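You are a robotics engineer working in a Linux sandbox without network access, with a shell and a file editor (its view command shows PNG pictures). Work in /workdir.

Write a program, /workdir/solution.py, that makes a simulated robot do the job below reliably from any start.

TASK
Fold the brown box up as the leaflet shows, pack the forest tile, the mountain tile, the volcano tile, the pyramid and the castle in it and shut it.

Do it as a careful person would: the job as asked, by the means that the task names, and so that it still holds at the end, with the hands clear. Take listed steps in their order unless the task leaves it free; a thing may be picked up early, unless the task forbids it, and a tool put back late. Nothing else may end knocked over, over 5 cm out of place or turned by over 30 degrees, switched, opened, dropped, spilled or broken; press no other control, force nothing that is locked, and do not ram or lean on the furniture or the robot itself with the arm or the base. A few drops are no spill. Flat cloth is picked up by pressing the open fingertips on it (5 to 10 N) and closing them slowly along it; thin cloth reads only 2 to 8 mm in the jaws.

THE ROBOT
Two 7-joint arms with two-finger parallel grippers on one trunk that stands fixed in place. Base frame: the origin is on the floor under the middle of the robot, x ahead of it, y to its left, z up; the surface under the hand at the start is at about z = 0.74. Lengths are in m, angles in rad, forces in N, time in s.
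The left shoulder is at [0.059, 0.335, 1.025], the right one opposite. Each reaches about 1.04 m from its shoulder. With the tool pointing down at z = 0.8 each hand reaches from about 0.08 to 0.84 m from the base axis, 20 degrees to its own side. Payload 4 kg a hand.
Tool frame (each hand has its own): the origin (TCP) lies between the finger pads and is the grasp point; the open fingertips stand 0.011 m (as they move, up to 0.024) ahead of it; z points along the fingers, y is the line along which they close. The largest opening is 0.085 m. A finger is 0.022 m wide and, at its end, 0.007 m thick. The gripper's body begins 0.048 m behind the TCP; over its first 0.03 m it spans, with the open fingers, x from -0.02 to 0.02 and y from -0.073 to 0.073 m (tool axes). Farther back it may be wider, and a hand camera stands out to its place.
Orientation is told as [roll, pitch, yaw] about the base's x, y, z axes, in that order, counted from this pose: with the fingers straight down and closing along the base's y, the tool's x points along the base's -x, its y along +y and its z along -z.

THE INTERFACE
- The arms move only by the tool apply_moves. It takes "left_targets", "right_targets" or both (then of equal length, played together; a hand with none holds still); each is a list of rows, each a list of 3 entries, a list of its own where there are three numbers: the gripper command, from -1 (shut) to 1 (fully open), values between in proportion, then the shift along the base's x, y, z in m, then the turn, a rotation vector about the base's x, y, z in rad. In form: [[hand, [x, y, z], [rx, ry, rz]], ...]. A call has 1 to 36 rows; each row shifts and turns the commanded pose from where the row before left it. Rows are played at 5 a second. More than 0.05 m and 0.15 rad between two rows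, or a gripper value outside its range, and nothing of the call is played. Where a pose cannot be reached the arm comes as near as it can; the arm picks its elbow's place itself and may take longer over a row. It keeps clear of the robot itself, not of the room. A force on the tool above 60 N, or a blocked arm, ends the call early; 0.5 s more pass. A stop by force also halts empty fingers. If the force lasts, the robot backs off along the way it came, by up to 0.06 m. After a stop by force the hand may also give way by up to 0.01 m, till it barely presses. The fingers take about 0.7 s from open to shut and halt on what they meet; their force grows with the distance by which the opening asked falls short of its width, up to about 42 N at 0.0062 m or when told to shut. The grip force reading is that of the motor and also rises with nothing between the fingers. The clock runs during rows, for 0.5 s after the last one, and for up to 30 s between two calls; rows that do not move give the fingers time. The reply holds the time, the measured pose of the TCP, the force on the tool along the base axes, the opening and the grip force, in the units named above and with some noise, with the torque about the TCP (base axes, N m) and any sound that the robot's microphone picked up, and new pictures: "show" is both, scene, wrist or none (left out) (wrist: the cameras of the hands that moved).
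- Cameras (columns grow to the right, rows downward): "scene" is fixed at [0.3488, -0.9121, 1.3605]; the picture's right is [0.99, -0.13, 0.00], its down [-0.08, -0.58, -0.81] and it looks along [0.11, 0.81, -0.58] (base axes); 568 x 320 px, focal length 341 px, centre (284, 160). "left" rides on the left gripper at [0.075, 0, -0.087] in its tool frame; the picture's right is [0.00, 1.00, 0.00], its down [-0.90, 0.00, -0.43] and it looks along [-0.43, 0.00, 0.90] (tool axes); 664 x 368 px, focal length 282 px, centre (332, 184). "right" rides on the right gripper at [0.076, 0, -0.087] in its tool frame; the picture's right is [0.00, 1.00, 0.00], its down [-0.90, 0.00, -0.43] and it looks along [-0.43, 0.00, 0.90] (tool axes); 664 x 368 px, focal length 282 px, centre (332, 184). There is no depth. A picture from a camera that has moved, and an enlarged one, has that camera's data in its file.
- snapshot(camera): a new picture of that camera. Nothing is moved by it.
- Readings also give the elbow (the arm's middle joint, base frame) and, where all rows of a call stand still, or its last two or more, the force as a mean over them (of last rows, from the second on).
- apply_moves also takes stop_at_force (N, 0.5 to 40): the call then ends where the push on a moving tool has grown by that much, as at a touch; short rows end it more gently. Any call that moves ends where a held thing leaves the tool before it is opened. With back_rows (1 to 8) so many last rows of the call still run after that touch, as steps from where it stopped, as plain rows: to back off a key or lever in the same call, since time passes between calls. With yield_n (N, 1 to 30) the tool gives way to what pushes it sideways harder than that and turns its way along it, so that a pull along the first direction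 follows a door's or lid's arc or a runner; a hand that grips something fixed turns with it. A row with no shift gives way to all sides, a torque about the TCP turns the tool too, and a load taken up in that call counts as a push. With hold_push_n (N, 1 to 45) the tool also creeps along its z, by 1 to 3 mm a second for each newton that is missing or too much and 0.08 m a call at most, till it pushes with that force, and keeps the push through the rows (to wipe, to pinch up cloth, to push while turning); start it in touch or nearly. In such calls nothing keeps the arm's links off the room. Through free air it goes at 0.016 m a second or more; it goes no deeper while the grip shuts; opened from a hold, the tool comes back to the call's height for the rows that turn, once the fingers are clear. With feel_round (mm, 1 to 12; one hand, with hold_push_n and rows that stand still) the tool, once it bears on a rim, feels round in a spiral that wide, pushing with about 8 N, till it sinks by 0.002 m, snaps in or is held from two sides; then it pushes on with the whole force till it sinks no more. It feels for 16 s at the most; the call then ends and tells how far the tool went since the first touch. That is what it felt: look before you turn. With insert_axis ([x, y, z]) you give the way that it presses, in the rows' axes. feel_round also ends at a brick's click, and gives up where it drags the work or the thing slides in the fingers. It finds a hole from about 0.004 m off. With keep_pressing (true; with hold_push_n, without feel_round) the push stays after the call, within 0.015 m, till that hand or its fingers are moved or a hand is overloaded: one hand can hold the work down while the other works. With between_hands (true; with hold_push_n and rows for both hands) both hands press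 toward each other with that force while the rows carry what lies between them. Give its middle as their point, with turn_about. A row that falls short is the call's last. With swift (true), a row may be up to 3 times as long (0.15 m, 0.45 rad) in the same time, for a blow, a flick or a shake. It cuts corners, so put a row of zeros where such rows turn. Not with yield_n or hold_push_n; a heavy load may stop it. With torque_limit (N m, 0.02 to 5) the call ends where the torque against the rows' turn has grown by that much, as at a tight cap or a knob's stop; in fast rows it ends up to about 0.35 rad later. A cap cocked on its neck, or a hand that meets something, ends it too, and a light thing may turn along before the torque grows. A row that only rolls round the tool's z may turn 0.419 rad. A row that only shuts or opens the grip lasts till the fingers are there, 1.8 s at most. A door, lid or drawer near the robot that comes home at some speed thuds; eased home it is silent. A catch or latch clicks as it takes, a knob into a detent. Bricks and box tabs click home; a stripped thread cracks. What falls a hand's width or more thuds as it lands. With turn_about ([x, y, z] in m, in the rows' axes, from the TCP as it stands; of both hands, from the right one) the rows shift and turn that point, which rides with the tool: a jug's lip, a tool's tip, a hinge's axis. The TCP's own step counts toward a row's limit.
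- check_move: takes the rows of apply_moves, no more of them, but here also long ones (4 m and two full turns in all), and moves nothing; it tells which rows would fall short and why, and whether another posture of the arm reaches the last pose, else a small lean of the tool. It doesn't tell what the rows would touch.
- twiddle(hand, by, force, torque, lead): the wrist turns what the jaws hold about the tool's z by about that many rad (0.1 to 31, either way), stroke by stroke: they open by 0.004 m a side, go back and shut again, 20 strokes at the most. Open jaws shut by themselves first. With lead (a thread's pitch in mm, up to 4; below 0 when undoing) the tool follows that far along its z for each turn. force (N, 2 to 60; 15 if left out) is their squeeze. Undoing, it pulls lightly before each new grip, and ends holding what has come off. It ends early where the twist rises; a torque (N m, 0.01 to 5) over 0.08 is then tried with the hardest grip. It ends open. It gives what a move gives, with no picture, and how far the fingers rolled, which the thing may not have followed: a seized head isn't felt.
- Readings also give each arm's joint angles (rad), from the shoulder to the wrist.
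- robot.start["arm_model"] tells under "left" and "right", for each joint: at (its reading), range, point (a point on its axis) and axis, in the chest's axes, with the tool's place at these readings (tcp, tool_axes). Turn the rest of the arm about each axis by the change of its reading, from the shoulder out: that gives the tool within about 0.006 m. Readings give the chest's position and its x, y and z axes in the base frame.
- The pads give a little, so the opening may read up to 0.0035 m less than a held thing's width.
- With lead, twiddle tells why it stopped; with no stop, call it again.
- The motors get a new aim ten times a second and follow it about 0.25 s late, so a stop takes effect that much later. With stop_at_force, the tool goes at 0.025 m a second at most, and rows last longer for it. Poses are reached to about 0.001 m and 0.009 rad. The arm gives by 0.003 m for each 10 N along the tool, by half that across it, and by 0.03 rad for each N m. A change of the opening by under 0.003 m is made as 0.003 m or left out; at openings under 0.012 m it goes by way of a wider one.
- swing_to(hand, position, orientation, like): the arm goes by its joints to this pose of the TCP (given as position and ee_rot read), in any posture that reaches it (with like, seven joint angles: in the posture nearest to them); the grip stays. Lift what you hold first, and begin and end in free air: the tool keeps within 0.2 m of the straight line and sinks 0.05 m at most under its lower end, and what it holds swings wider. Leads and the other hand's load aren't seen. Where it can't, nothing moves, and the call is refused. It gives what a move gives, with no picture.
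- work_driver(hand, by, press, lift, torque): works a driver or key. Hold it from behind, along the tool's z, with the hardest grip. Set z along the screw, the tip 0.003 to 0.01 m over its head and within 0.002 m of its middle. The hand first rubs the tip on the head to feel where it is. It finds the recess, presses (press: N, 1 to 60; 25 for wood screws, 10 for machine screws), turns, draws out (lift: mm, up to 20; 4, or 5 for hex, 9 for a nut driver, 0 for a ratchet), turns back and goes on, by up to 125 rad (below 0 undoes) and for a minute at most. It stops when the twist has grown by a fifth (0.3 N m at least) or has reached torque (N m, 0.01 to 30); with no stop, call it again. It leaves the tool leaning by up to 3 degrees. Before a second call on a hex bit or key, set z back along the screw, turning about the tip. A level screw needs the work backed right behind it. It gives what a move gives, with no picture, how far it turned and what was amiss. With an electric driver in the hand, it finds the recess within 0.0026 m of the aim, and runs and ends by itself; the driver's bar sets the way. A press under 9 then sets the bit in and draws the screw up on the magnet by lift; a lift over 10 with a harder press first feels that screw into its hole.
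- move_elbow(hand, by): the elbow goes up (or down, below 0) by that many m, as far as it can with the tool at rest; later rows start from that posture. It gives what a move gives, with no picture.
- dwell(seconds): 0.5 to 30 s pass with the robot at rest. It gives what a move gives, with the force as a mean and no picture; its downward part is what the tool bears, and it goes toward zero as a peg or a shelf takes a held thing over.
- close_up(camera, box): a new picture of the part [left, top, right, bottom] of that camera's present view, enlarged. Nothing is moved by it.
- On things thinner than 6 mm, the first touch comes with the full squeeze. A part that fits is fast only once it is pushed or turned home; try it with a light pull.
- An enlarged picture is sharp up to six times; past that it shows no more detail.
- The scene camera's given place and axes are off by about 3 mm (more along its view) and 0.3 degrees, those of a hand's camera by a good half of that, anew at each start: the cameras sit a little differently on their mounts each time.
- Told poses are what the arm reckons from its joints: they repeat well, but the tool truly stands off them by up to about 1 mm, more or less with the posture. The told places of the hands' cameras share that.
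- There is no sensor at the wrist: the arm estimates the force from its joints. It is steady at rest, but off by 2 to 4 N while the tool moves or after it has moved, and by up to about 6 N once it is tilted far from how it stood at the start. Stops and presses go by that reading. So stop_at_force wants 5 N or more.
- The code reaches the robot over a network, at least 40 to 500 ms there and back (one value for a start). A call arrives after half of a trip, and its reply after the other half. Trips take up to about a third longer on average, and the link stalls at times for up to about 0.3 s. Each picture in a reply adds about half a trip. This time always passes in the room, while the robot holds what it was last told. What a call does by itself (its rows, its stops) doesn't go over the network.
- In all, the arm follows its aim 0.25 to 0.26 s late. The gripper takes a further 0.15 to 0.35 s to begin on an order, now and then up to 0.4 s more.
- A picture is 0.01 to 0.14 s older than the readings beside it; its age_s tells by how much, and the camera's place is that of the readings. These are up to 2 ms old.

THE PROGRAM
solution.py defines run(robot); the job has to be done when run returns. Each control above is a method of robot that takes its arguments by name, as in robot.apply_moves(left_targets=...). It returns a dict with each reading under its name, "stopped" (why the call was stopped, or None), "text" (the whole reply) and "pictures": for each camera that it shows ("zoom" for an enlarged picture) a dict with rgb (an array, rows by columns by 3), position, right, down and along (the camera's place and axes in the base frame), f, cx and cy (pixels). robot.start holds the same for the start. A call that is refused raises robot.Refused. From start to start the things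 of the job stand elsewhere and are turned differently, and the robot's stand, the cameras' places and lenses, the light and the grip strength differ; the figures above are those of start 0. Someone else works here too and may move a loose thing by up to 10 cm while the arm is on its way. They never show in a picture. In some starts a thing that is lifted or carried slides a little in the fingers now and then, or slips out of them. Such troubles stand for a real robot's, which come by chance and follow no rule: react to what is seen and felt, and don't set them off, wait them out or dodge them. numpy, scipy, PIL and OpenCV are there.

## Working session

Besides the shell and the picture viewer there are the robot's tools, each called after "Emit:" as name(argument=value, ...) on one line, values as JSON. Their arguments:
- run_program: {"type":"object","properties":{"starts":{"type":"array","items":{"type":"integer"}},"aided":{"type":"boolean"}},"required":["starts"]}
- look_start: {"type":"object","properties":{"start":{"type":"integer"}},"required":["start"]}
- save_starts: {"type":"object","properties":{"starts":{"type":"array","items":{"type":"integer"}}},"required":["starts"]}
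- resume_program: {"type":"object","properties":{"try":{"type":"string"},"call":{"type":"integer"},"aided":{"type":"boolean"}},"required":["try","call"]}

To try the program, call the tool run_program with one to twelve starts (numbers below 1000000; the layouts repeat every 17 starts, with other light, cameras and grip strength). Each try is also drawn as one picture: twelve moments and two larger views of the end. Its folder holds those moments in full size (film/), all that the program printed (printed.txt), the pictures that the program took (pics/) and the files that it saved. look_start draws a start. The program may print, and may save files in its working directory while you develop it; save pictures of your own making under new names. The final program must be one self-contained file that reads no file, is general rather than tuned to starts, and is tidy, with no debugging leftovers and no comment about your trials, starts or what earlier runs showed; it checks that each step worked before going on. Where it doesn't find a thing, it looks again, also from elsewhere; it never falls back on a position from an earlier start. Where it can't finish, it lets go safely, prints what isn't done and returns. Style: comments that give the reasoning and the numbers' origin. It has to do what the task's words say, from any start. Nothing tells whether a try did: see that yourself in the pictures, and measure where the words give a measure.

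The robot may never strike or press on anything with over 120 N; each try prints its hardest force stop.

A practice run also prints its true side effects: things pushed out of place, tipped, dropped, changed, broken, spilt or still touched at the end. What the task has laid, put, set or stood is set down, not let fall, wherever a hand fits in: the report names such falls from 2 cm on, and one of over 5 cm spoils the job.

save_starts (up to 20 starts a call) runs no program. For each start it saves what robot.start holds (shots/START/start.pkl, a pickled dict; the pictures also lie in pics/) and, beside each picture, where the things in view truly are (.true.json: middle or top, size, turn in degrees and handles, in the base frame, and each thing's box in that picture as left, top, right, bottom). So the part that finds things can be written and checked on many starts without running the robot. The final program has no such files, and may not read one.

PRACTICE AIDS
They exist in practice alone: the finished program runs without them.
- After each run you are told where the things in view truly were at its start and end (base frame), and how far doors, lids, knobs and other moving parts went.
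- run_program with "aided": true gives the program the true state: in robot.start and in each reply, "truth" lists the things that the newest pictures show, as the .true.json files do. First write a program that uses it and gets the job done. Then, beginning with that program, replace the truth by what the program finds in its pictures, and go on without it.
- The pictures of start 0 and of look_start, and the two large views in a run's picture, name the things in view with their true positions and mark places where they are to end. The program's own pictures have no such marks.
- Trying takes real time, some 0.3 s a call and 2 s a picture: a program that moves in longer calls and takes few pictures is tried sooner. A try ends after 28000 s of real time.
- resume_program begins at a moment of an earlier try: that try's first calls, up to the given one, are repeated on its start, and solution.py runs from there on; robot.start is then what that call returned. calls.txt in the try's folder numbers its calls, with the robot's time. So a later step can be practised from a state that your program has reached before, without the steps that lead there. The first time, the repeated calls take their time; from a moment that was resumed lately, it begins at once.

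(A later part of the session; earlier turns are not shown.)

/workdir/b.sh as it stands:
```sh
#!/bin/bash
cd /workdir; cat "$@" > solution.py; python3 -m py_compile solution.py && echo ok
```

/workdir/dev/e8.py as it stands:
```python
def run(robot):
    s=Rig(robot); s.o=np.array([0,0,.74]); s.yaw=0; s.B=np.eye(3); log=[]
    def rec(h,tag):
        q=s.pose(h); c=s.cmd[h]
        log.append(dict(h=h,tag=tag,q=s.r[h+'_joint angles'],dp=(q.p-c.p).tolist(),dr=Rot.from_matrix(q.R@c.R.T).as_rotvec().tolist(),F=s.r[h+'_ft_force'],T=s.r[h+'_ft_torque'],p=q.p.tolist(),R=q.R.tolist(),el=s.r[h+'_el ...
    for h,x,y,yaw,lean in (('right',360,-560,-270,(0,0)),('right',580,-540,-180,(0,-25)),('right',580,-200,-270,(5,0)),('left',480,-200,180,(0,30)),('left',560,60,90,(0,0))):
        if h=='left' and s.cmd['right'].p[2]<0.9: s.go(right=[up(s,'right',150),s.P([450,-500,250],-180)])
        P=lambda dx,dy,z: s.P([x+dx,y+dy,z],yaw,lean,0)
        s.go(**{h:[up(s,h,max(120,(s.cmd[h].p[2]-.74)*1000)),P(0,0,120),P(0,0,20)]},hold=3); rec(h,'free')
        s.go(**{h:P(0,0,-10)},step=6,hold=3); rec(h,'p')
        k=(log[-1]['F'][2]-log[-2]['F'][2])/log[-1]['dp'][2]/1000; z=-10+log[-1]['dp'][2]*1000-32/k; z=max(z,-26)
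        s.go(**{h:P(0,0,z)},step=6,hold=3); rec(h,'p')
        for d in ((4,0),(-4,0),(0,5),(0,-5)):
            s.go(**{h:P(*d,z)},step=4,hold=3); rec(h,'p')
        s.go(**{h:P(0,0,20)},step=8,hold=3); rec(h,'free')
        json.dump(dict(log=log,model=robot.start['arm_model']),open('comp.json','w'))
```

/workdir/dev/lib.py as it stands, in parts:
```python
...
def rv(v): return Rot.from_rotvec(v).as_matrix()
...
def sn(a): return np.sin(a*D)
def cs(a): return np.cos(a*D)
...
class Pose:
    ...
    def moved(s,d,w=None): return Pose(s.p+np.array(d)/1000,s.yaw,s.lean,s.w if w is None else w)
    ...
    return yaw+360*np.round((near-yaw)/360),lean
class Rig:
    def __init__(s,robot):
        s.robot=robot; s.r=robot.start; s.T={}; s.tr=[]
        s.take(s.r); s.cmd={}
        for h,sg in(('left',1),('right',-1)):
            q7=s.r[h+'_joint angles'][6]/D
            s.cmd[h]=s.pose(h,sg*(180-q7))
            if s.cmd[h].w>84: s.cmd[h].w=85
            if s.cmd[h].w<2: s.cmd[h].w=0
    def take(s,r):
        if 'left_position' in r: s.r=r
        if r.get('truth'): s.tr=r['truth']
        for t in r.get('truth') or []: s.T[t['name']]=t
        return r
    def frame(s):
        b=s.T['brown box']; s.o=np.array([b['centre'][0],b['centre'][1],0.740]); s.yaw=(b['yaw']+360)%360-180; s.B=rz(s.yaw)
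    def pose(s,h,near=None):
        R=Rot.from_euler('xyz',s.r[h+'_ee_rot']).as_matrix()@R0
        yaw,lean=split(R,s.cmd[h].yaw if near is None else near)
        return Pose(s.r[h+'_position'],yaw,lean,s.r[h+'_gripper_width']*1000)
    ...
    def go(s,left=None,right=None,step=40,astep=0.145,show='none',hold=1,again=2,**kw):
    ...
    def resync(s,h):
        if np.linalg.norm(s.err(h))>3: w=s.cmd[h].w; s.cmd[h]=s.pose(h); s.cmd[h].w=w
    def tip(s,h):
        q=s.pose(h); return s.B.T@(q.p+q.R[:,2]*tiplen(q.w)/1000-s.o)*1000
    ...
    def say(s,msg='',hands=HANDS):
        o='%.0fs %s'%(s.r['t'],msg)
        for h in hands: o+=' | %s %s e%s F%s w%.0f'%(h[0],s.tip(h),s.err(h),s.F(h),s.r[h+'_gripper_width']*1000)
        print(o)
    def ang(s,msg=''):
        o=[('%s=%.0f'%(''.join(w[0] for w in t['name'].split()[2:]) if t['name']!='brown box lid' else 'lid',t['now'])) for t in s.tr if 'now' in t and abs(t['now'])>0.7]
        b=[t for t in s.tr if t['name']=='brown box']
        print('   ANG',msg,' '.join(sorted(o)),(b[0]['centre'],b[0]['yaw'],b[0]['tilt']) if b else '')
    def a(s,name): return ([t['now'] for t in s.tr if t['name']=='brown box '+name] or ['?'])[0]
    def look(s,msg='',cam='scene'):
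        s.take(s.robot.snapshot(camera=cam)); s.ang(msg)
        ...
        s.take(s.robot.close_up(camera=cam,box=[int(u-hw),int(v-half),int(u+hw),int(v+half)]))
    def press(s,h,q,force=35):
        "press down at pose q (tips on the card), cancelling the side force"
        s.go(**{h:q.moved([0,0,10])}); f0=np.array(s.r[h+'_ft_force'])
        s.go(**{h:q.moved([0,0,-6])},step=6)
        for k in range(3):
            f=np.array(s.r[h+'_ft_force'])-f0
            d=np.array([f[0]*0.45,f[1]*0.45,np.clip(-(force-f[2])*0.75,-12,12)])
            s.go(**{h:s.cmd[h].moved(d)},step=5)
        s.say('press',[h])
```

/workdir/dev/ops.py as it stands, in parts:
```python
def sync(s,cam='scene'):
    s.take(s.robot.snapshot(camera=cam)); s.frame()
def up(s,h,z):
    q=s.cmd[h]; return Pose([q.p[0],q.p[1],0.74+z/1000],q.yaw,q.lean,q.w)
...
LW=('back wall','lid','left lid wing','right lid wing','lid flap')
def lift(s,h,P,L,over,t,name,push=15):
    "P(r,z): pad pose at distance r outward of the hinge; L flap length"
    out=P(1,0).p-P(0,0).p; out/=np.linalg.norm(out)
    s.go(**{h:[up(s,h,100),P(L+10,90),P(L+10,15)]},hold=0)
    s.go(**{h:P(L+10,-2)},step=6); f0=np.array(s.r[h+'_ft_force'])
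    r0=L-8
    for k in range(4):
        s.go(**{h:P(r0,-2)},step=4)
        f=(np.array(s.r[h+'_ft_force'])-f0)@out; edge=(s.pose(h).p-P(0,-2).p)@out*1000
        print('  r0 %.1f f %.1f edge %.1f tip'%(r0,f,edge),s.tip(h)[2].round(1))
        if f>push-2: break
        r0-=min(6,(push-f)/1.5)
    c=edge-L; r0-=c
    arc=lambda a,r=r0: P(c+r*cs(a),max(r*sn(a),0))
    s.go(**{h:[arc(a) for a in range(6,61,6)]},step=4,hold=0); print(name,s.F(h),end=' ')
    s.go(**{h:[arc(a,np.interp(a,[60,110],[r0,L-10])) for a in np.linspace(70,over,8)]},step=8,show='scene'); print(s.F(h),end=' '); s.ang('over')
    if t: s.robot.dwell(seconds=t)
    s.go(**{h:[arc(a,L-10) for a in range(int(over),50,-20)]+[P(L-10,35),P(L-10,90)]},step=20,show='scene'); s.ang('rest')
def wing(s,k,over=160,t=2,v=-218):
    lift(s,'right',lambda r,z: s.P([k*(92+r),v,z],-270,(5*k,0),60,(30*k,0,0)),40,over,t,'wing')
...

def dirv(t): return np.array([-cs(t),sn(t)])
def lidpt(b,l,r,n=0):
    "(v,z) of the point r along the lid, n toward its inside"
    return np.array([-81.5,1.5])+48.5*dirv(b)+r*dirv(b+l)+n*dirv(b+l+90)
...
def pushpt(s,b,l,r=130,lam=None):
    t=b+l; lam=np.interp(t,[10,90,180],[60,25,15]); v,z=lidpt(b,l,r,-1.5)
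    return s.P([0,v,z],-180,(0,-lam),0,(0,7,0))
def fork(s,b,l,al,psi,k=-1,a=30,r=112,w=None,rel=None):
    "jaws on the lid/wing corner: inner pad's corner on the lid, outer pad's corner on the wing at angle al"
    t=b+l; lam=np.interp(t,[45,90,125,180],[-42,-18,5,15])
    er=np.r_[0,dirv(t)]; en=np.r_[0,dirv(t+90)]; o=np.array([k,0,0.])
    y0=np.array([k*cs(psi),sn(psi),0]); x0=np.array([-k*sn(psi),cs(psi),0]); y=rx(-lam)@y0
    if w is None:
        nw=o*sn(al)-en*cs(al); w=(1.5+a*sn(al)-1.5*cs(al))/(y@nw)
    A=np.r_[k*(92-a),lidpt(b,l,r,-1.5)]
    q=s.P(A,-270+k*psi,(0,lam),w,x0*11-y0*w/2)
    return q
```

```bash
cd /workdir
python3 - <<'EOF'
t=open('dev/lib.py').read()
t=t.replace("s.take(s.r); s.cmd={}","s.take(s.r); s.cmd={}; s.model=robot.start.get('arm_model') or MODEL")
i=t.index('    def press(')
t=t[:i]+'''    def give(s,h):
        "compliance of the tip, mm per N, box axes"
        m=s.model[h]; q=s.r[h+'_joint angles']; P=np.array(m['point']); A=np.array(m['axis']); t=np.array(m['tcp'])
        for i in range(7):
            R=rv(A[i]*(q[i]-m['at'][i]))
            P[i+1:]=(P[i+1:]-P[i])@R.T+P[i]; A[i+1:]=A[i+1:]@R.T; t=R@(t-P[i])+P[i]
        z=s.pose(h).R[:,2]; J=np.cross(A,t+z*.02-P).T
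        C=1000*(J/np.array([1200]*4+[700]*3))@J.T+0.15*np.eye(3)+0.13*np.outer(z,z)
        return s.B.T@C@s.B
    def load(s,h,q,F,C=None):
        "aim that puts force F (box axes) on the tool when it stands at q"
        F=np.array(F,float); C=s.give(h) if C is None else C
        return q.moved(s.B@(-C@F-[0,0,2]))
    def press(s,h,q,force=35):
        "press down at pose q (tips on the card), cancelling the side force"
        s.go(**{h:q.moved([0,0,10])}); f0=s.F(h)
        s.go(**{h:[q,s.load(h,q,(0,0,force))]},step=6)
        f=s.F(h)-f0; s.say('press',[h]); print('   df',f)
        if abs(f[2]-force)>4: s.go(**{h:s.cmd[h].moved(s.B@s.give(h)@[0,0,f[2]-force])},step=5)
'''
import json,pickle
m=pickle.load(open('shots/0/start.pkl','rb'))['arm_model']
t=t.replace("class Rig:","MODEL=%r\nclass Rig:"%m)
open('dev/lib.py','w').write(t)
t=open('dev/ops.py').read()
i=t.index('def lift(');j=t.index('def wing(')
t=t[:i]+'''def hook(s,h,P,L,out,perp,top=60,axial=16):
    "P(r,z): pad pose at distance r outward of the hinge; L flap length; returns the hinge's offset"
    out=np.array(out,float); Z=np.array([0,0,1.])
    s.go(**{h:[up(s,h,max(100,s.tip(h)[2])),P(L+10,90),P(L+10,12)]},hold=0)
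    C=s.give(h); f0=s.F(h)
    s.go(**{h:s.load(h,P(L+10,0),7*Z,C)},step=6); c=0
    for k in range(3):
        s.go(**{h:s.load(h,P(L+c,0),out*(axial+3)+7*Z,C)},step=4)
        e=(s.B.T@(s.pose(h).p-P(L,0).p))*1000; print('  edge',(e@out).round(1),'z',e[2].round(1),s.F(h)-f0)
        d=e@out-c; c=e@out
        if abs(d)<2: break
    def arc(a):
        ax=out*cs(a)+Z*sn(a); pp=out*sn(a)-Z*cs(a)
        return s.load(h,P(c+L*cs(a),L*sn(a)),ax*axial+pp*perp*np.interp(a,[0,20,60],[0,1,.7]),C)
    s.go(**{h:[arc(a) for a in np.linspace(0,top,11)]},step=4,show='scene'); print('  hooked',s.F(h)-f0,end=''); s.ang()
    s.go(**{h:[P(c+(L+4)*cs(top),(L+4)*sn(top)),P(c+L+8,L*.9),P(c+L+8,4)]},step=15,show='scene'); s.ang('up')
    return c
def sweep(s,h,P,L,c,over,t):
    way=[P(c+L*cs(a),max(3,L*sn(a)-12)) for a in (20,30,40,50,60)]+[P(c+(L-10)*cs(a),(L-10)*sn(a)) for a in np.arange(70,over,12)]+[P(c+(L-10)*cs(over),(L-10)*sn(over))]
    s.go(**{h:way},step=8,show='scene'); print(s.F(h),end=' '); s.ang('over')
    if t: s.robot.dwell(seconds=t)
    s.go(**{h:[P(c+(L-10)*cs(a),(L-10)*sn(a)) for a in range(int(over),70,-20)]+[P(c+L-5,L-10),P(c+L-5,90)]},step=20,show='scene'); s.ang('rest')
def wing(s,k,over=160,t=2,v=-218):
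    P=lambda r,z: s.P([k*(92+r),v,z],-270,(5*k,0),60,(30*k,0,0))
    c=hook(s,'right',P,40,(k,0,0),5.5)
    if over: sweep(s,'right',P,40,c,over,t)
    else: s.go(right=P(c+48,90))
def flap(s,over=150,t=2):
    P=lambda r,z: s.P([0,-283-r,z],-180,(0,-5),55,(0,-27.5,0))
    sweep(s,'right',P,41,hook(s,'right',P,41,(0,-1,0),7),over,t)
def raise_by_wing(s,top=85,lean0=-35):
    "near wing pushed upright, pinched and used as the lid's handle"
    def G(t,w,du=0,d=12):
        b,l=t*.85,t*.15; v,z=lidpt(b,l,62,d)
        return s.P([-92+du,v,z],-270,(0,t+lean0),w)
    s.go(right=[G(0,85,-5,80),G(0,85,-5,10)],hold=0)
    s.go(right=[G(0,50,-2,10),G(0,24,0,10)],step=3,hold=2)
    s.go(right=G(0,0,0,10),hold=3,show='scene'); s.say('wing',['right']); s.ang()
    s.go(right=[G(t,0,0,10) for t in np.linspace(0,top,14)[1:]],step=20,show='scene'); print(s.F('right'),[s.a(n) for n in LW])
    s.robot.dwell(seconds=2)
    s.go(right=[G(t,0,0,10) for t in np.linspace(top,top*.45,6)[1:]],step=20)
    s.go(right=G(top*.45,80,0,10),hold=3)
    q=s.cmd['right']; s.go(right=q.moved(-q.R[:,2]*70),show='scene'); s.ang('rest')
'''+t[t.index('def dirv('):]
open('dev/ops.py','w').write(t)
EOF
cat > dev/e7.py <<'EOF'
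def run(robot):
    s=Rig(robot); sync(s)
    s.go(left=up(s,'left',110),right=s.P([-60,-260,130],-270,(0,0),60))
    s.go(left=s.P([0,-150,100],180,(0,30),0),hold=0)
    s.press('left',s.P([0,-150,3],180,(0,30),0,(0,4,0))); sync(s); s.ang()
    wing(s,1,168,3); s.frame(); flap(s,174,12); s.frame(); wing(s,-1,0); s.frame()
    s.go(left=[s.P([0,-150,3],180,(0,30),0,(0,4,0)),s.P([0,-150,100],180,(0,30),0)],step=20)
    s.go(left=s.P([40,-20,90],180,(10,20),0),show='both'); s.frame()
    s.press('left',s.P([40,-25,3],180,(10,20),0,(0,4,0)),25); sync(s); s.ang()
    raise_by_wing(s)
    s.go(left=[s.P([40,-25,3],180,(10,20),0,(0,4,0)),s.P([40,-20,100],180,(10,20),0)],step=15,show='both'); s.ang('rest')
EOF
./b.sh dev/lib.py dev/ops.py dev/e7.py
```

```text
ok
```

Emit:
resume_program(try="035_start0", call=102, aided=true)

```text
start 0: the program crashed; ended at 366 s after 38 calls; force stops 0; side effects: tile box is still touched; picture: runs/044_start0/film.png
truly, at the start (base frame, m): brown box middle [0.485, -0.185, 0.741], turned -180.0 degrees; forest tile middle [0.307, 0.087, 0.756], turned -167.0 degrees; brown box inside top [0.485, -0.186, 0.743], turned -180.0 degrees; mountain tile middle [0.39, 0.106, 0.756], turned -167.0 degrees; volcano tile middle [0.473, 0.124, 0.756], turned -167.0 degrees; pyramid middle [0.329, 0.174, 0.756], turned -167.0 degrees; castle middle [0.417, 0.193, 0.756], turned -167.0 degrees; brown box front wall middle [0.485, -0.078, 0.741], turned to -0.0 degrees (shut 90.0, open 0.0); brown box wall top middle [0.485, -0.051, 0.741], turned to -0.0 degrees (shut 90.0, open 0.0); flannel middle [0.576, 0.35, 0.756], its own corners [[0.692, 0.4, 0.741], [0.628, 0.317, 0.741], [0.498, 0.281, 0.741], [0.502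, 0.431, 0.741]], 33% lying open; brown box right front ear middle [0.364, -0.078, 0.741], turned to -0.0 degrees (shut 90.0, open 0.0); brown box inner wall middle [0.485, -0.023, 0.741], turned to -0.0 degrees (shut 90.0, open 0.0); brown box right side middle [0.364, -0.185, 0.741], turned to 0.0 degrees (shut 90.0, open 0.0); tile board middle [0.382, 0.145, 0.743], turned -77.0 degrees; brown box left front ear middle [0.606, -0.077, 0.741], turned to -0.0 degrees (shut 90.0, open 0.0); brown box left side middle [0.606, -0.184, 0.741], turned to 0.0 degrees (shut 90.0, open 0.0)
truly, at the end (base frame, m): brown box middle [0.466, -0.167, 0.741], turned 180.0 degrees; forest tile middle [0.307, 0.087, 0.756], turned -167.0 degrees; brown box inside top [0.466, -0.169, 0.743], turned 180.0 degrees; volcano tile middle [0.473, 0.124, 0.756], turned -167.0 degrees; pyramid middle [0.329, 0.174, 0.756], turned -167.0 degrees; brown box left side middle [0.563, -0.168, 0.766], turned to 88.9 degrees (shut 90.0, open 0.0); brown box left back ear middle [0.535, -0.248, 0.766], turned to 85.5 degrees (shut 90.0, open 0.0); brown box back wall middle [0.465, -0.273, 0.741], turned to 0.1 degrees (shut 90.0, open 0.0); brown box left front ear middle [0.534, -0.089, 0.767], turned to 89.6 degrees (shut 90.0, open 0.0); brown box right back ear middle [0.396, -0.247, 0.766], turned to 85.7 degrees (shut 90.0, open 0.0); brown box inner wall middle [0.466, -0.092, 0.767], turned to 95.1 degrees (shut 90.0, open 0.0); brown box wall top middle [0.466, -0.089, 0.791], turned to 84.0 degrees (shut 90.0, open 0.0); brown box front wall middle [0.466, -0.085, 0.766], turned to 89.4 degrees (shut 90.0, open 0.0); brown box right side middle [0.369, -0.166, 0.766], turned to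 88.9 degrees (shut 90.0, open 0.0); brown box right lid wing middle [0.353, -0.377, 0.742], turned to -0.0 degrees (shut 90.0, open 0.0); brown box lid middle [0.464, -0.374, 0.742], turned to -0.1 degrees (shut 90.0, open 0.0)
truly, parts that move: brown box front wall turns from 90 (shut) to 0 (open) degrees: -0 at the start, -0 to 89.4 on the way, 89.4 at the end; brown box wall top turns from 90 (shut) to 0 (open) degrees: -0 at the start, -0 to 84.2 on the way, 84 at the end; brown box right front ear turns from 90 (shut) to 0 (open) degrees: -0 at the start, -0 to 89.6 on the way, 89.6 at the end; brown box inner wall turns from 90 (shut) to 0 (open) degrees: -0 at the start, -0 to 95.1 on the way, 95.1 at the end; brown box right side turns from 90 (shut) to 0 (open) degrees: 0 at the start, 0 to 88.9 on the way, 88.9 at the end; brown box left front ear turns from 90 (shut) to 0 (open) degrees: -0 at the start, -0 to 89.6 on the way, 89.6 at the end; brown box left side turns from 90 (shut) to 0 (open) degrees: 0 at the start, 0 to 88.9 on the way, 88.9 at the end; brown box right back ear turns from 90 (shut) to 0 (open) degrees: 85.8 at the start, 85.7 to 85.8 on the way, 85.7 at the end
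7.8]   ANG  lbe=86 llw=56 ls=89 rbe=86 rs=89 ([0.463, -0.167, 0.742], 179.0, 0)
   ANG up lbe=86 llw=25 ls=89 rbe=86 rs=89 ([0.463, -0.167, 0.742], 179.0, 0)
[-1.  -0.4  1.7]    ANG over lbe=86 llw=165 ls=89 rbe=86 rs=89 ([0.463, -0.167, 0.742], 179.0, 0)
   ANG rest lbe=86 llw=96 ls=89 rbe=86 rs=89 ([0.463, -0.167, 0.742], 179.0, 0)
  edge -1.6 z -0.3 [ -1.1 -15.5   8.4]
  hooked [ -0.5 -13.6  10.5]   ANG  lbe=86 lf=58 llw=96 ls=89 rbe=86 rs=89 ([0.464, -0.167, 0.742], 179.0, 0)
   ANG up lbe=86 lf=27 llw=96 ls=89 rbe=86 rs=89 ([0.464, -0.167, 0.742], 179.0, 0)
[-2.5 -1.3  7.8]    ANG over lbe=86 lf=172 llw=96 ls=89 rbe=86 rs=89 ([0.464, -0.167, 0.742], 179.0, 0)
   ANG rest lbe=86 lf=104 llw=96 ls=89 rbe=86 rs=89 ([0.464, -0.167, 0.742], 179.0, 0)
  edge -1.3 z -0.9 [-10.4   0.4  17.3]
  hooked [ 0.3 -0.2  0.2]   ANG  fw=89 iw=95 lbe=86 lf=104 llw=96 ls=89 rfe=90 rs=89 wt=84 ([0.465, -0.167, 0.742], 180.0, 0)
   ANG up iw=95 lbe=86 lf=104 llw=96 ls=89 rbe=86 rs=89 ([0.465, -0.167, 0.742], 180.0, 0)
356s press | l [ 40.9 -28.8   4.4] e[ 4.4 -4.5 20.6] F[ 0.9  0.3 26.1] w0
   df [ 0.2  1.1 26.2]
   ANG  fw=89 iw=95 lbe=86 lfe=90 ls=89 rbe=86 rs=89 wt=84 ([0.466, -0.167, 0.741], 180.0, 0)
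362s wing | r [ -92.7 -191.5   10.9] e[-0.8  0.5 -0.6] F[-1.   1.3 -1.4] w0
   ANG  fw=89 iw=95 lbe=86 lf=103 lfe=90 ls=89 rbe=86 rs=89 wt=84 ([0.466, -0.167, 0.741], 180.0, 0)
Traceback (most recent call last):
  File "solution.py", line 268, in run
    raise_by_wing(s)
    ~~~~~~~~~~~~~^^^
  File "solution.py", line 229, in raise_by_wing
    s.go(right=[G(t,0,0,10) for t in np.linspace(0,top,14)[1:]],step=20,show='scene'); print(s.F('right'),[s.a(n) for n in LW])
    ~~~~^^^^^^^^^^^^^^^^^^^^^^^^^^^^^^^^^^^^^^^^^^^^^^^^^^^^^^^^^^^^^^^^^^^^^^^^^^^^^
  File "solution.py", line 74, in go
    if 'out of reach' in r['text']: raise RuntimeError(r['text'][r['text'].index('out of reach')-12:][:250])
                                    ^^^^^^^^^^^^^^^^^^^^^^^^^^^^^^^^^^^^^^^^^^^^^^^^^^^^^^^^^^^^^^^^^^^^^^^^
RuntimeError: 
right hand out of reach, approached as far as the arm can: row 12 (row 12: the arm would meet the other arm; short by 0.013 m and 0.122 rad)
right joints allow a turn about the tool's z of: [0.0, -6.109]
chest position: [-0.0005, 0.0002, 1.0248]
che
```

```bash
cd /workdir && head -12 runs/044_start0/printed.txt | cut -c1-170; cat runs/044_start0/calls.txt | sed -n '103,140p' | awk '{printf "%s:%s:%s ", $1,$2,substr($4,1,3)}'
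python3 - <<'EOF'
t=open('dev/ops.py').read()
i=t.index('def hook(');j=t.index('def sweep(')
t=t[:i]+'''def hook(s,h,P,L,out,perp,top=60,axial=16):
    "P(r,z): pad pose at distance r outward of the hinge; L flap length; returns the hinge's offset"
    out=np.array(out,float); Z=np.array([0,0,1.])
    s.go(**{h:[up(s,h,max(100,s.tip(h)[2])),P(L+10,90),P(L+10,12)]},hold=0)
    C=s.give(h); f0=s.F(h); want=out*(axial+2)+5*Z
    s.go(**{h:[s.load(h,P(L+10,0),5*Z,C),s.load(h,P(L+2,0),5*Z+3*out,C),s.load(h,P(L,0),want,C)]},step=4)
    for k in range(4):
        e=(s.B.T@(s.pose(h).p-P(L,0).p))*1000; f=s.F(h)-f0; print('  edge',(e@out).round(1),'z',e[2].round(1),f)
        if abs((f-want)@out)<3 and abs(f[2]-want[2])<3: break
        d=f-want; d=out*(d@out)+Z*d[2]
        s.go(**{h:s.cmd[h].moved(s.B@C@d*.85)},step=4)
    c=e@out; bias=(s.cmd[h].p-s.load(h,P(L+c,0),want,C).p)*1000; print('  bias',bias)
    def arc(a):
        ax=out*cs(a)+Z*sn(a); pp=out*sn(a)-Z*cs(a)
        return s.load(h,P(c+L*cs(a),L*sn(a)),ax*axial+pp*perp*np.interp(a,[0,20,60],[0,1,.7]),C).moved(bias*np.interp(a,[0,40],[1,0]))
    s.go(**{h:[arc(a) for a in np.linspace(0,top,11)]},step=4,show='scene'); print('  hooked',s.F(h)-f0,end=''); s.ang()
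    s.go(**{h:[P(c+(L+4)*cs(top),(L+4)*sn(top)),P(c+L+8,L*.9),P(c+L+8,4)]},step=15,show='scene'); s.ang('up')
    return c
'''+t[j:]
t=t.replace("def raise_by_wing(s,top=85,lean0=-35)","def raise_by_wing(s,top=72,lean0=-40)").replace("lidpt(b,l,62,d)\n        return s.P([-92+du,v,z],-270,","lidpt(b,l,58,d)\n        return s.P([-92+du,v,z],-90,")
t=t.replace("lam=np.interp(t,[45,90,125,180],[-42,-18,5,15])","lam=np.interp(t,[15,45,90,125,180],[-52,-42,-18,5,12])")
open('dev/ops.py','w').write(t)
EOF
cat > dev/e7.py <<'EOF'
def run(robot):
    s=Rig(robot); sync(s)
    wing(s,-1,0); s.frame()
    s.go(left=s.cmd['left'].moved([-3,5,30]),step=10); s.go(left=s.cmd['left'].moved([0,0,90])); s.resync('left')
    s.go(left=s.P([40,-20,90],180,(10,25),0),show='both'); s.frame()
    s.press('left',s.P([40,-25,3],180,(10,25),0,(0,4,0)),25); sync(s)
    raise_by_wing(s)
    s.go(left=[s.P([40,-25,3],180,(10,25),0,(0,4,0)),s.P([40,-20,100],180,(10,25),0)],step=15,show='both'); s.ang('rest')
EOF
./b.sh dev/lib.py dev/ops.py dev/e7.py
```

```text
273s press | l [   0.3 -153.2    3.2] e[ 6.  -7.6 30.2] F[ 1.6  2.7 32.7] w0
   df [-1.3  1.2 31. ]
   ANG  iw=95 lbe=86 ls=89 rbe=86 rs=89 ([0.464, -0.167, 0.742], 180.0, 0)
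  edge -2.0 z -1.0 [15.3 -1.4  5.9]
  edge -3.2 z -1.3 [17.3 -1.8  5.2]
  hooked [12.  -2.2  7.8]   ANG  lbe=86 llw=56 ls=89 rbe=86 rs=89 ([0.463, -0.167, 0.742], 179.0, 0)
   ANG up lbe=86 llw=25 ls=89 rbe=86 rs=89 ([0.463, -0.167, 0.742], 179.0, 0)
[-1.  -0.4  1.7]    ANG over lbe=86 llw=165 ls=89 rbe=86 rs=89 ([0.463, -0.167, 0.742], 179.0, 0)
   ANG rest lbe=86 llw=96 ls=89 rbe=86 rs=89 ([0.463, -0.167, 0.742], 179.0, 0)
  edge -1.6 z -0.3 [ -1.1 -15.5   8.4]
  hooked [ -0.5 -13.6  10.5]   ANG  lbe=86 lf=58 llw=96 ls=89 rbe=86 rs=89 ([0.464, -0.167, 0.742], 179.0, 0)
   ANG up lbe=86 lf=27 llw=96 ls=89 rbe=86 rs=89 ([0.464, -0.167, 0.742], 179.0, 0)
103:260.4:sna 104:262.8:app 105:268.8:app 106:270.3:app 107:272.8:app 108:273.0:sna 109:275.4:app 110:276.9:app 111:279.1:app 112:280.2:app 113:284.1:app 114:286.5:app 115:290.9:app 116:294.8:dwe 117:298.4:app 118:302.2:app 119:303.8:app 120:305.9:app 121:309.6:app 122:312.0:app 123:316.4:app 124:329.2:dwe 125:332.4:app 126:336.5:app 127:338.0:app 128:340.1:app 129:343.8:app 130:346.0:app 131:347.7:app 132:350.0:app 133:351.7:app 134:353.4:app 135:355.5:app 136:355.7:sna 137:357.9:app 138:360.3:app 139:362.2:app 140:365.5:app ok
```

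Emit:
resume_program(try="044_start0", call=125, aided=true)

```text
start 0: the program ran to its end; ended at 388 s after 26 calls; force stops 0; side effects: none; picture: runs/045_start0/film.png
truly, at the start (base frame, m): brown box middle [0.485, -0.185, 0.741], turned -180.0 degrees; forest tile middle [0.307, 0.087, 0.756], turned -167.0 degrees; brown box inside top [0.485, -0.186, 0.743], turned -180.0 degrees; mountain tile middle [0.39, 0.106, 0.756], turned -167.0 degrees; volcano tile middle [0.473, 0.124, 0.756], turned -167.0 degrees; pyramid middle [0.329, 0.174, 0.756], turned -167.0 degrees; castle middle [0.417, 0.193, 0.756], turned -167.0 degrees; brown box front wall middle [0.485, -0.078, 0.741], turned to -0.0 degrees (shut 90.0, open 0.0); brown box wall top middle [0.485, -0.051, 0.741], turned to -0.0 degrees (shut 90.0, open 0.0); flannel middle [0.576, 0.35, 0.756], its own corners [[0.692, 0.4, 0.741], [0.628, 0.317, 0.741], [0.498, 0.281, 0.741], [0.502, 0.431, 0.741]], 33% lying open; brown box right front ear middle [0.364, -0.078, 0.741], turned to -0.0 degrees (shut 90.0, open 0.0); brown box inner wall middle [0.485, -0.023, 0.741], turned to -0.0 degrees (shut 90.0, open 0.0); brown box right side middle [0.364, -0.185, 0.741], turned to 0.0 degrees (shut 90.0, open 0.0); tile board middle [0.382, 0.145, 0.743], turned -77.0 degrees; brown box left front ear middle [0.606, -0.077, 0.741], turned to -0.0 degrees (shut 90.0, open 0.0); brown box left side middle [0.606, -0.184, 0.741], turned to 0.0 degrees (shut 90.0, open 0.0)
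truly, at the end (base frame, m): brown box middle [0.467, -0.151, 0.741], turned 179.0 degrees; forest tile middle [0.307, 0.087, 0.756], turned -167.0 degrees; brown box inside top [0.467, -0.153, 0.743], turned 179.0 degrees; volcano tile middle [0.473, 0.124, 0.756], turned -167.0 degrees; brown box right lid wing middle [0.358, -0.353, 0.786], turned to 48.8 degrees (shut 90.0, open 0.0); brown box left side middle [0.564, -0.153, 0.766], turned to 88.9 degrees (shut 90.0, open 0.0); brown box left back ear middle [0.535, -0.233, 0.766], turned to 85.4 degrees (shut 90.0, open 0.0); brown box wall top middle [0.469, -0.073, 0.791], turned to 84.0 degrees (shut 90.0, open 0.0); brown box lid middle [0.463, -0.355, 0.771], turned to -0.2 degrees (shut 90.0, open 0.0); brown box lid flap middle [0.462, -0.42, 0.807], turned to 103.4 degrees (shut 90.0, open 0.0); brown box left front ear middle [0.536, -0.074, 0.767], turned to 89.6 degrees (shut 90.0, open 0.0); brown box inner wall middle [0.469, -0.077, 0.767], turned to 95.1 degrees (shut 90.0, open 0.0); brown box front wall middle [0.469, -0.07, 0.766], turned to 89.4 degrees (shut 90.0, open 0.0); brown box right back ear middle [0.396, -0.23, 0.766], turned to 85.6 degrees (shut 90.0, open 0.0); brown box back wall middle [0.465, -0.257, 0.747], turned to 13.7 degrees (shut 90.0, open 0.0); brown box right side middle [0.37, -0.149, 0.766], turned to 88.9 degrees (shut 90.0, open 0.0)
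truly, parts that move: brown box front wall turns from 90 (shut) to 0 (open) degrees: -0 at the start, -0 to 89.4 on the way, 89.4 at the end; brown box wall top turns from 90 (shut) to 0 (open) degrees: -0 at the start, -0 to 84.2 on the way, 84 at the end; brown box right front ear turns from 90 (shut) to 0 (open) degrees: -0 at the start, -0 to 89.6 on the way, 89.6 at the end; brown box inner wall turns from 90 (shut) to 0 (open) degrees: -0 at the start, -0 to 95.1 on the way, 95.1 at the end; brown box right side turns from 90 (shut) to 0 (open) degrees: 0 at the start, 0 to 88.9 on the way, 88.9 at the end; brown box left front ear turns from 90 (shut) to 0 (open) degrees: -0 at the start, -0 to 89.6 on the way, 89.6 at the end; brown box left side turns from 90 (shut) to 0 (open) degrees: 0 at the start, 0 to 88.9 on the way, 88.9 at the end; brown box right back ear turns from 90 (shut) to 0 (open) degrees: 85.8 at the start, 85.6 to 85.8 on the way, 85.6 at the end
  edge -1.6 z -0.8 [-11.5   0.2  14.9]
  edge -5.5 z -0.2 [-11.8  -0.3   3.1]
  edge -7.1 z -0.4 [-13.7  -1.2   4.8]
  edge -10.1 z -0.4 [-13.5  -1.4   2.8]
  bias [ 1.  -2.1  3.6]
  hooked [-15.3  -5.8  11.1]   ANG  fw=89 iw=95 lbe=86 lf=104 llw=96 ls=89 rfe=90 rlw=51 rs=89 wt=84 ([0.467, -0.166, 0.742], -179.0, 0)
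   ANG up iw=95 lbe=86 lf=103 llw=96 ls=89 rbe=86 rlw=22 rs=89 wt=84 ([0.467, -0.166, 0.742], -179.0, 0)
360s press | l [ 40.3 -29.2   4.6] e[ 3.8 -4.9 19.7] F[ 2.6  0.7 24.1] w0
   df [ 0.4 -0.5 22.5]
  STOP stopped in row 6 (right hand): the held thing left the tool; the comma
372s wing | r [ -94.2 -188.    18.3] e[-2.3  0.1  6.3] F[-7.5 -2.1 27.3] w22
   ANG  fw=89 iw=95 lbe=85 lfe=90 ls=89 rlw=42 wt=84 ([0.464, -0.154, 0.742], -177.0, 0)
[-3.6 -3.8 -1.7] [41.7, 13.1, '?', 84.3, 103.4]
   ANG rest bw=14 fw=89 iw=95 lbe=85 lfe=90 ls=89 rbe=86 rfe=90 rlw=49 rs=89 wt=84 ([0.467, -0.151, 0.741], 179.0, 0)
   ANG rest bw=14 fw=89 iw=95 lbe=85 lf=103 lfe=90 ls=89 rbe=86 rlw=49 rs=89 wt=84 ([0.467, -0.151, 0.741], 179.0, 0)
```

```bash
cd /workdir
cat > dev/e7.py <<'EOF'
def run(robot):
    s=Rig(robot); sync(s)
    pr=lambda m: print(m,s.F('right'),[s.a(n) for n in LW],s.T['brown box']['centre'])
    H=lambda z: s.P([50,87,z],270,(0,0),0)
    s.go(left=[H(110),H(70)],show='both'); s.frame(); s.press('left',H(52.5),25); sync(s)
    s.go(right=[s.P([0,-330,170],-180,(0,-10),0),s.P([0,-320,40],-180,(0,-60),0),s.P([0,-300,18],-180,(0,-60),0),s.P([0,-255,18],-180,(0,-60),0)])
    s.go(right=[pushpt(s,b,l) for b,l in ((15,3),(40,8),(55,8),(70,8),(85,8),(90,25))],step=15,show='both'); pr('up')
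    s.go(right=[pushpt(s,b,l) for b,l in ((85,8),(70,5),(50,0),(30,0))],step=25,show='scene'); s.ang('rest')
    s.go(right=[fork(s,30,0,0,0,w=60)],show='both'); s.frame()
    s.go(right=[fork(s,45,5,0,0,w=60),fork(s,65,8,0,0,w=60),fork(s,85,10,0,3,w=60),fork(s,90,20,0,5,w=60)],step=15,show='both'); pr('fork')
    s.go(right=[fork(s,90,22,40,14),fork(s,90,24,55,20),fork(s,90,26,70,26),fork(s,90,28,85,30),fork(s,90,30,97,32)],step=6,show='both'); pr('in')
    for l in (40,50,60):
        s.go(right=fork(s,90,l,97,32),step=8,show='both'); pr(l)
    s.go(right=fork(s,90,62,97,20,w=70),step=8,show='both'); pr('open')
    for l in (72,80,88,93):
        s.go(right=fork(s,90,l,97,0,w=20,a=45),step=8,show='both'); pr(l)
    robot.dwell(seconds=3)
    s.go(right=up(s,'right',150),step=15,show='both'); pr('rel')
    s.go(left=[H(52.5),H(120)],step=15); s.take(robot.dwell(seconds=10)); s.look(); s.look(cam='left')
EOF
./b.sh dev/lib.py dev/ops.py dev/e7.py; tail -1 runs/045_start0/calls.txt
```

```text
ok
151 387.8 s apply_moves
```

Emit:
resume_program(try="045_start0", call=151, aided=true)

```text
start 0: the program crashed; ended at 426 s after 13 calls; force stops 0; side effects: tile box roll is still touched; tile box lid is still touched; tile box right dust is still touched; picture: runs/046_start0/film.png
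truly, at the start (base frame, m): brown box middle [0.485, -0.185, 0.741], turned -180.0 degrees; forest tile middle [0.307, 0.087, 0.756], turned -167.0 degrees; brown box inside top [0.485, -0.186, 0.743], turned -180.0 degrees; mountain tile middle [0.39, 0.106, 0.756], turned -167.0 degrees; volcano tile middle [0.473, 0.124, 0.756], turned -167.0 degrees; pyramid middle [0.329, 0.174, 0.756], turned -167.0 degrees; castle middle [0.417, 0.193, 0.756], turned -167.0 degrees; brown box front wall middle [0.485, -0.078, 0.741], turned to -0.0 degrees (shut 90.0, open 0.0); brown box wall top middle [0.485, -0.051, 0.741], turned to -0.0 degrees (shut 90.0, open 0.0); flannel middle [0.576, 0.35, 0.756], its own corners [[0.692, 0.4, 0.741], [0.628, 0.317, 0.741], [0.498, 0.281, 0.741], [0.502, 0.431, 0.741]], 33% lying open; brown box right front ear middle [0.364, -0.078, 0.741], turned to -0.0 degrees (shut 90.0, open 0.0); brown box inner wall middle [0.485, -0.023, 0.741], turned to -0.0 degrees (shut 90.0, open 0.0); brown box right side middle [0.364, -0.185, 0.741], turned to 0.0 degrees (shut 90.0, open 0.0); tile board middle [0.382, 0.145, 0.743], turned -77.0 degrees; brown box left front ear middle [0.606, -0.077, 0.741], turned to -0.0 degrees (shut 90.0, open 0.0); brown box left side middle [0.606, -0.184, 0.741], turned to 0.0 degrees (shut 90.0, open 0.0)
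truly, at the end (base frame, m): brown box middle [0.47, -0.153, 0.746], turned -180.0 degrees; forest tile middle [0.307, 0.087, 0.756], turned -167.0 degrees; brown box inside top [0.47, -0.154, 0.748], turned -180.0 degrees; mountain tile middle [0.39, 0.106, 0.756], turned -167.0 degrees; pyramid middle [0.329, 0.174, 0.756], turned -167.0 degrees; brown box right lid wing middle [0.373, -0.161, 0.843], turned to 72.7 degrees (shut 90.0, open 0.0); brown box wall top middle [0.47, -0.072, 0.791], turned to 84.1 degrees (shut 90.0, open 0.0); brown box front wall middle [0.47, -0.07, 0.766], turned to 90.5 degrees (shut 90.0, open 0.0); brown box lid flap middle [0.47, -0.111, 0.89], turned to 103.3 degrees (shut 90.0, open 0.0); brown box lid middle [0.47, -0.176, 0.854], turned to 41.3 degrees (shut 90.0, open 0.0); brown box left side middle [0.567, -0.151, 0.771], turned to 89.0 degrees (shut 90.0, open 0.0); brown box right side middle [0.373, -0.151, 0.771], turned to 88.9 degrees (shut 90.0, open 0.0); brown box right back ear middle [0.401, -0.229, 0.776], turned to 90.1 degrees (shut 90.0, open 0.0); brown box back wall middle [0.47, -0.232, 0.776], turned to 90.6 degrees (shut 90.0, open 0.0); brown box left back ear middle [0.54, -0.229, 0.776], turned to 90.1 degrees (shut 90.0, open 0.0); tile board middle [0.382, 0.145, 0.743], turned -77.0 degrees
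truly, parts that move: brown box front wall turns from 90 (shut) to 0 (open) degrees: -0 at the start, -0 to 90.5 on the way, 90.5 at the end; brown box wall top turns from 90 (shut) to 0 (open) degrees: -0 at the start, -0 to 84.1 on the way, 84.1 at the end; brown box right front ear turns from 90 (shut) to 0 (open) degrees: -0 at the start, -0 to -0 on the way, -0 at the end; brown box inner wall turns from 90 (shut) to 0 (open) degrees: -0 at the start, -0 to 95.1 on the way, 95 at the end; brown box right side turns from 90 (shut) to 0 (open) degrees: 0 at the start, 0 to 89 on the way, 88.9 at the end; brown box left front ear turns from 90 (shut) to 0 (open) degrees: -0 at the start, -0 to 89.6 on the way, 89.6 at the end; brown box left side turns from 90 (shut) to 0 (open) degrees: 0 at the start, 0 to 89 on the way, 89 at the end; brown box back wall turns from 90 (shut) to 0 (open) degrees: -0.2 at the start, -0.2 to 90.6 on the way, 90.6 at the end
396s press | l [50.9 86.4 51.7] e[ 4.5 -3.1 16.7] F[-0.8  4.9 22.7] w0
   df [-0.9  1.5 23. ]
up [-0.7 -0.9  0.2] [90.5, 22.7, 96.2, 48.6, 103.3] [0.467, -0.151, 0.743]
   ANG rest bw=37 fw=90 iw=95 lbe=86 lf=103 lid=7 llw=96 ls=89 rlw=49 rs=89 wt=84 ([0.467, -0.151, 0.741], 179.0, 0)
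fork [-2.1 -2.6 -0.9] [90.5, 19.3, '?', 48.6, 103.3] [0.467, -0.151, 0.742]
in [-6.8 -1.9 -0.6] [90.5, 30.3, '?', 71.4, 103.3] [0.469, -0.153, 0.745]
40 [-5.4 -2.7 -1.1] [90.5, 39.6, '?', 73.0, 103.3] [0.47, -0.153, 0.746]
Traceback (most recent call last):
  File "solution.py", line 272, in run
    s.go(right=fork(s,90,l,97,32),step=8,show='both'); pr(l)
    ~~~~^^^^^^^^^^^^^^^^^^^^^^^^^^^^^^^^^^^^^^^^^^^^^
  File "solution.py", line 74, in go
    if 'out of reach' in r['text']: raise RuntimeError(r['text'][r['text'].index('out of reach')-12:][:250])
                                    ^^^^^^^^^^^^^^^^^^^^^^^^^^^^^^^^^^^^^^^^^^^^^^^^^^^^^^^^^^^^^^^^^^^^^^^^
RuntimeError: 
right hand out of reach, approached as far as the arm can: row 2 (row 2: the arm would meet the other arm; short by 0.006 m and 0.0 rad)
right joints allow a turn about the tool's z of: [1.047, -6.283]
chest position: [-0.0005, -0.0001, 1.0247]
ches
```

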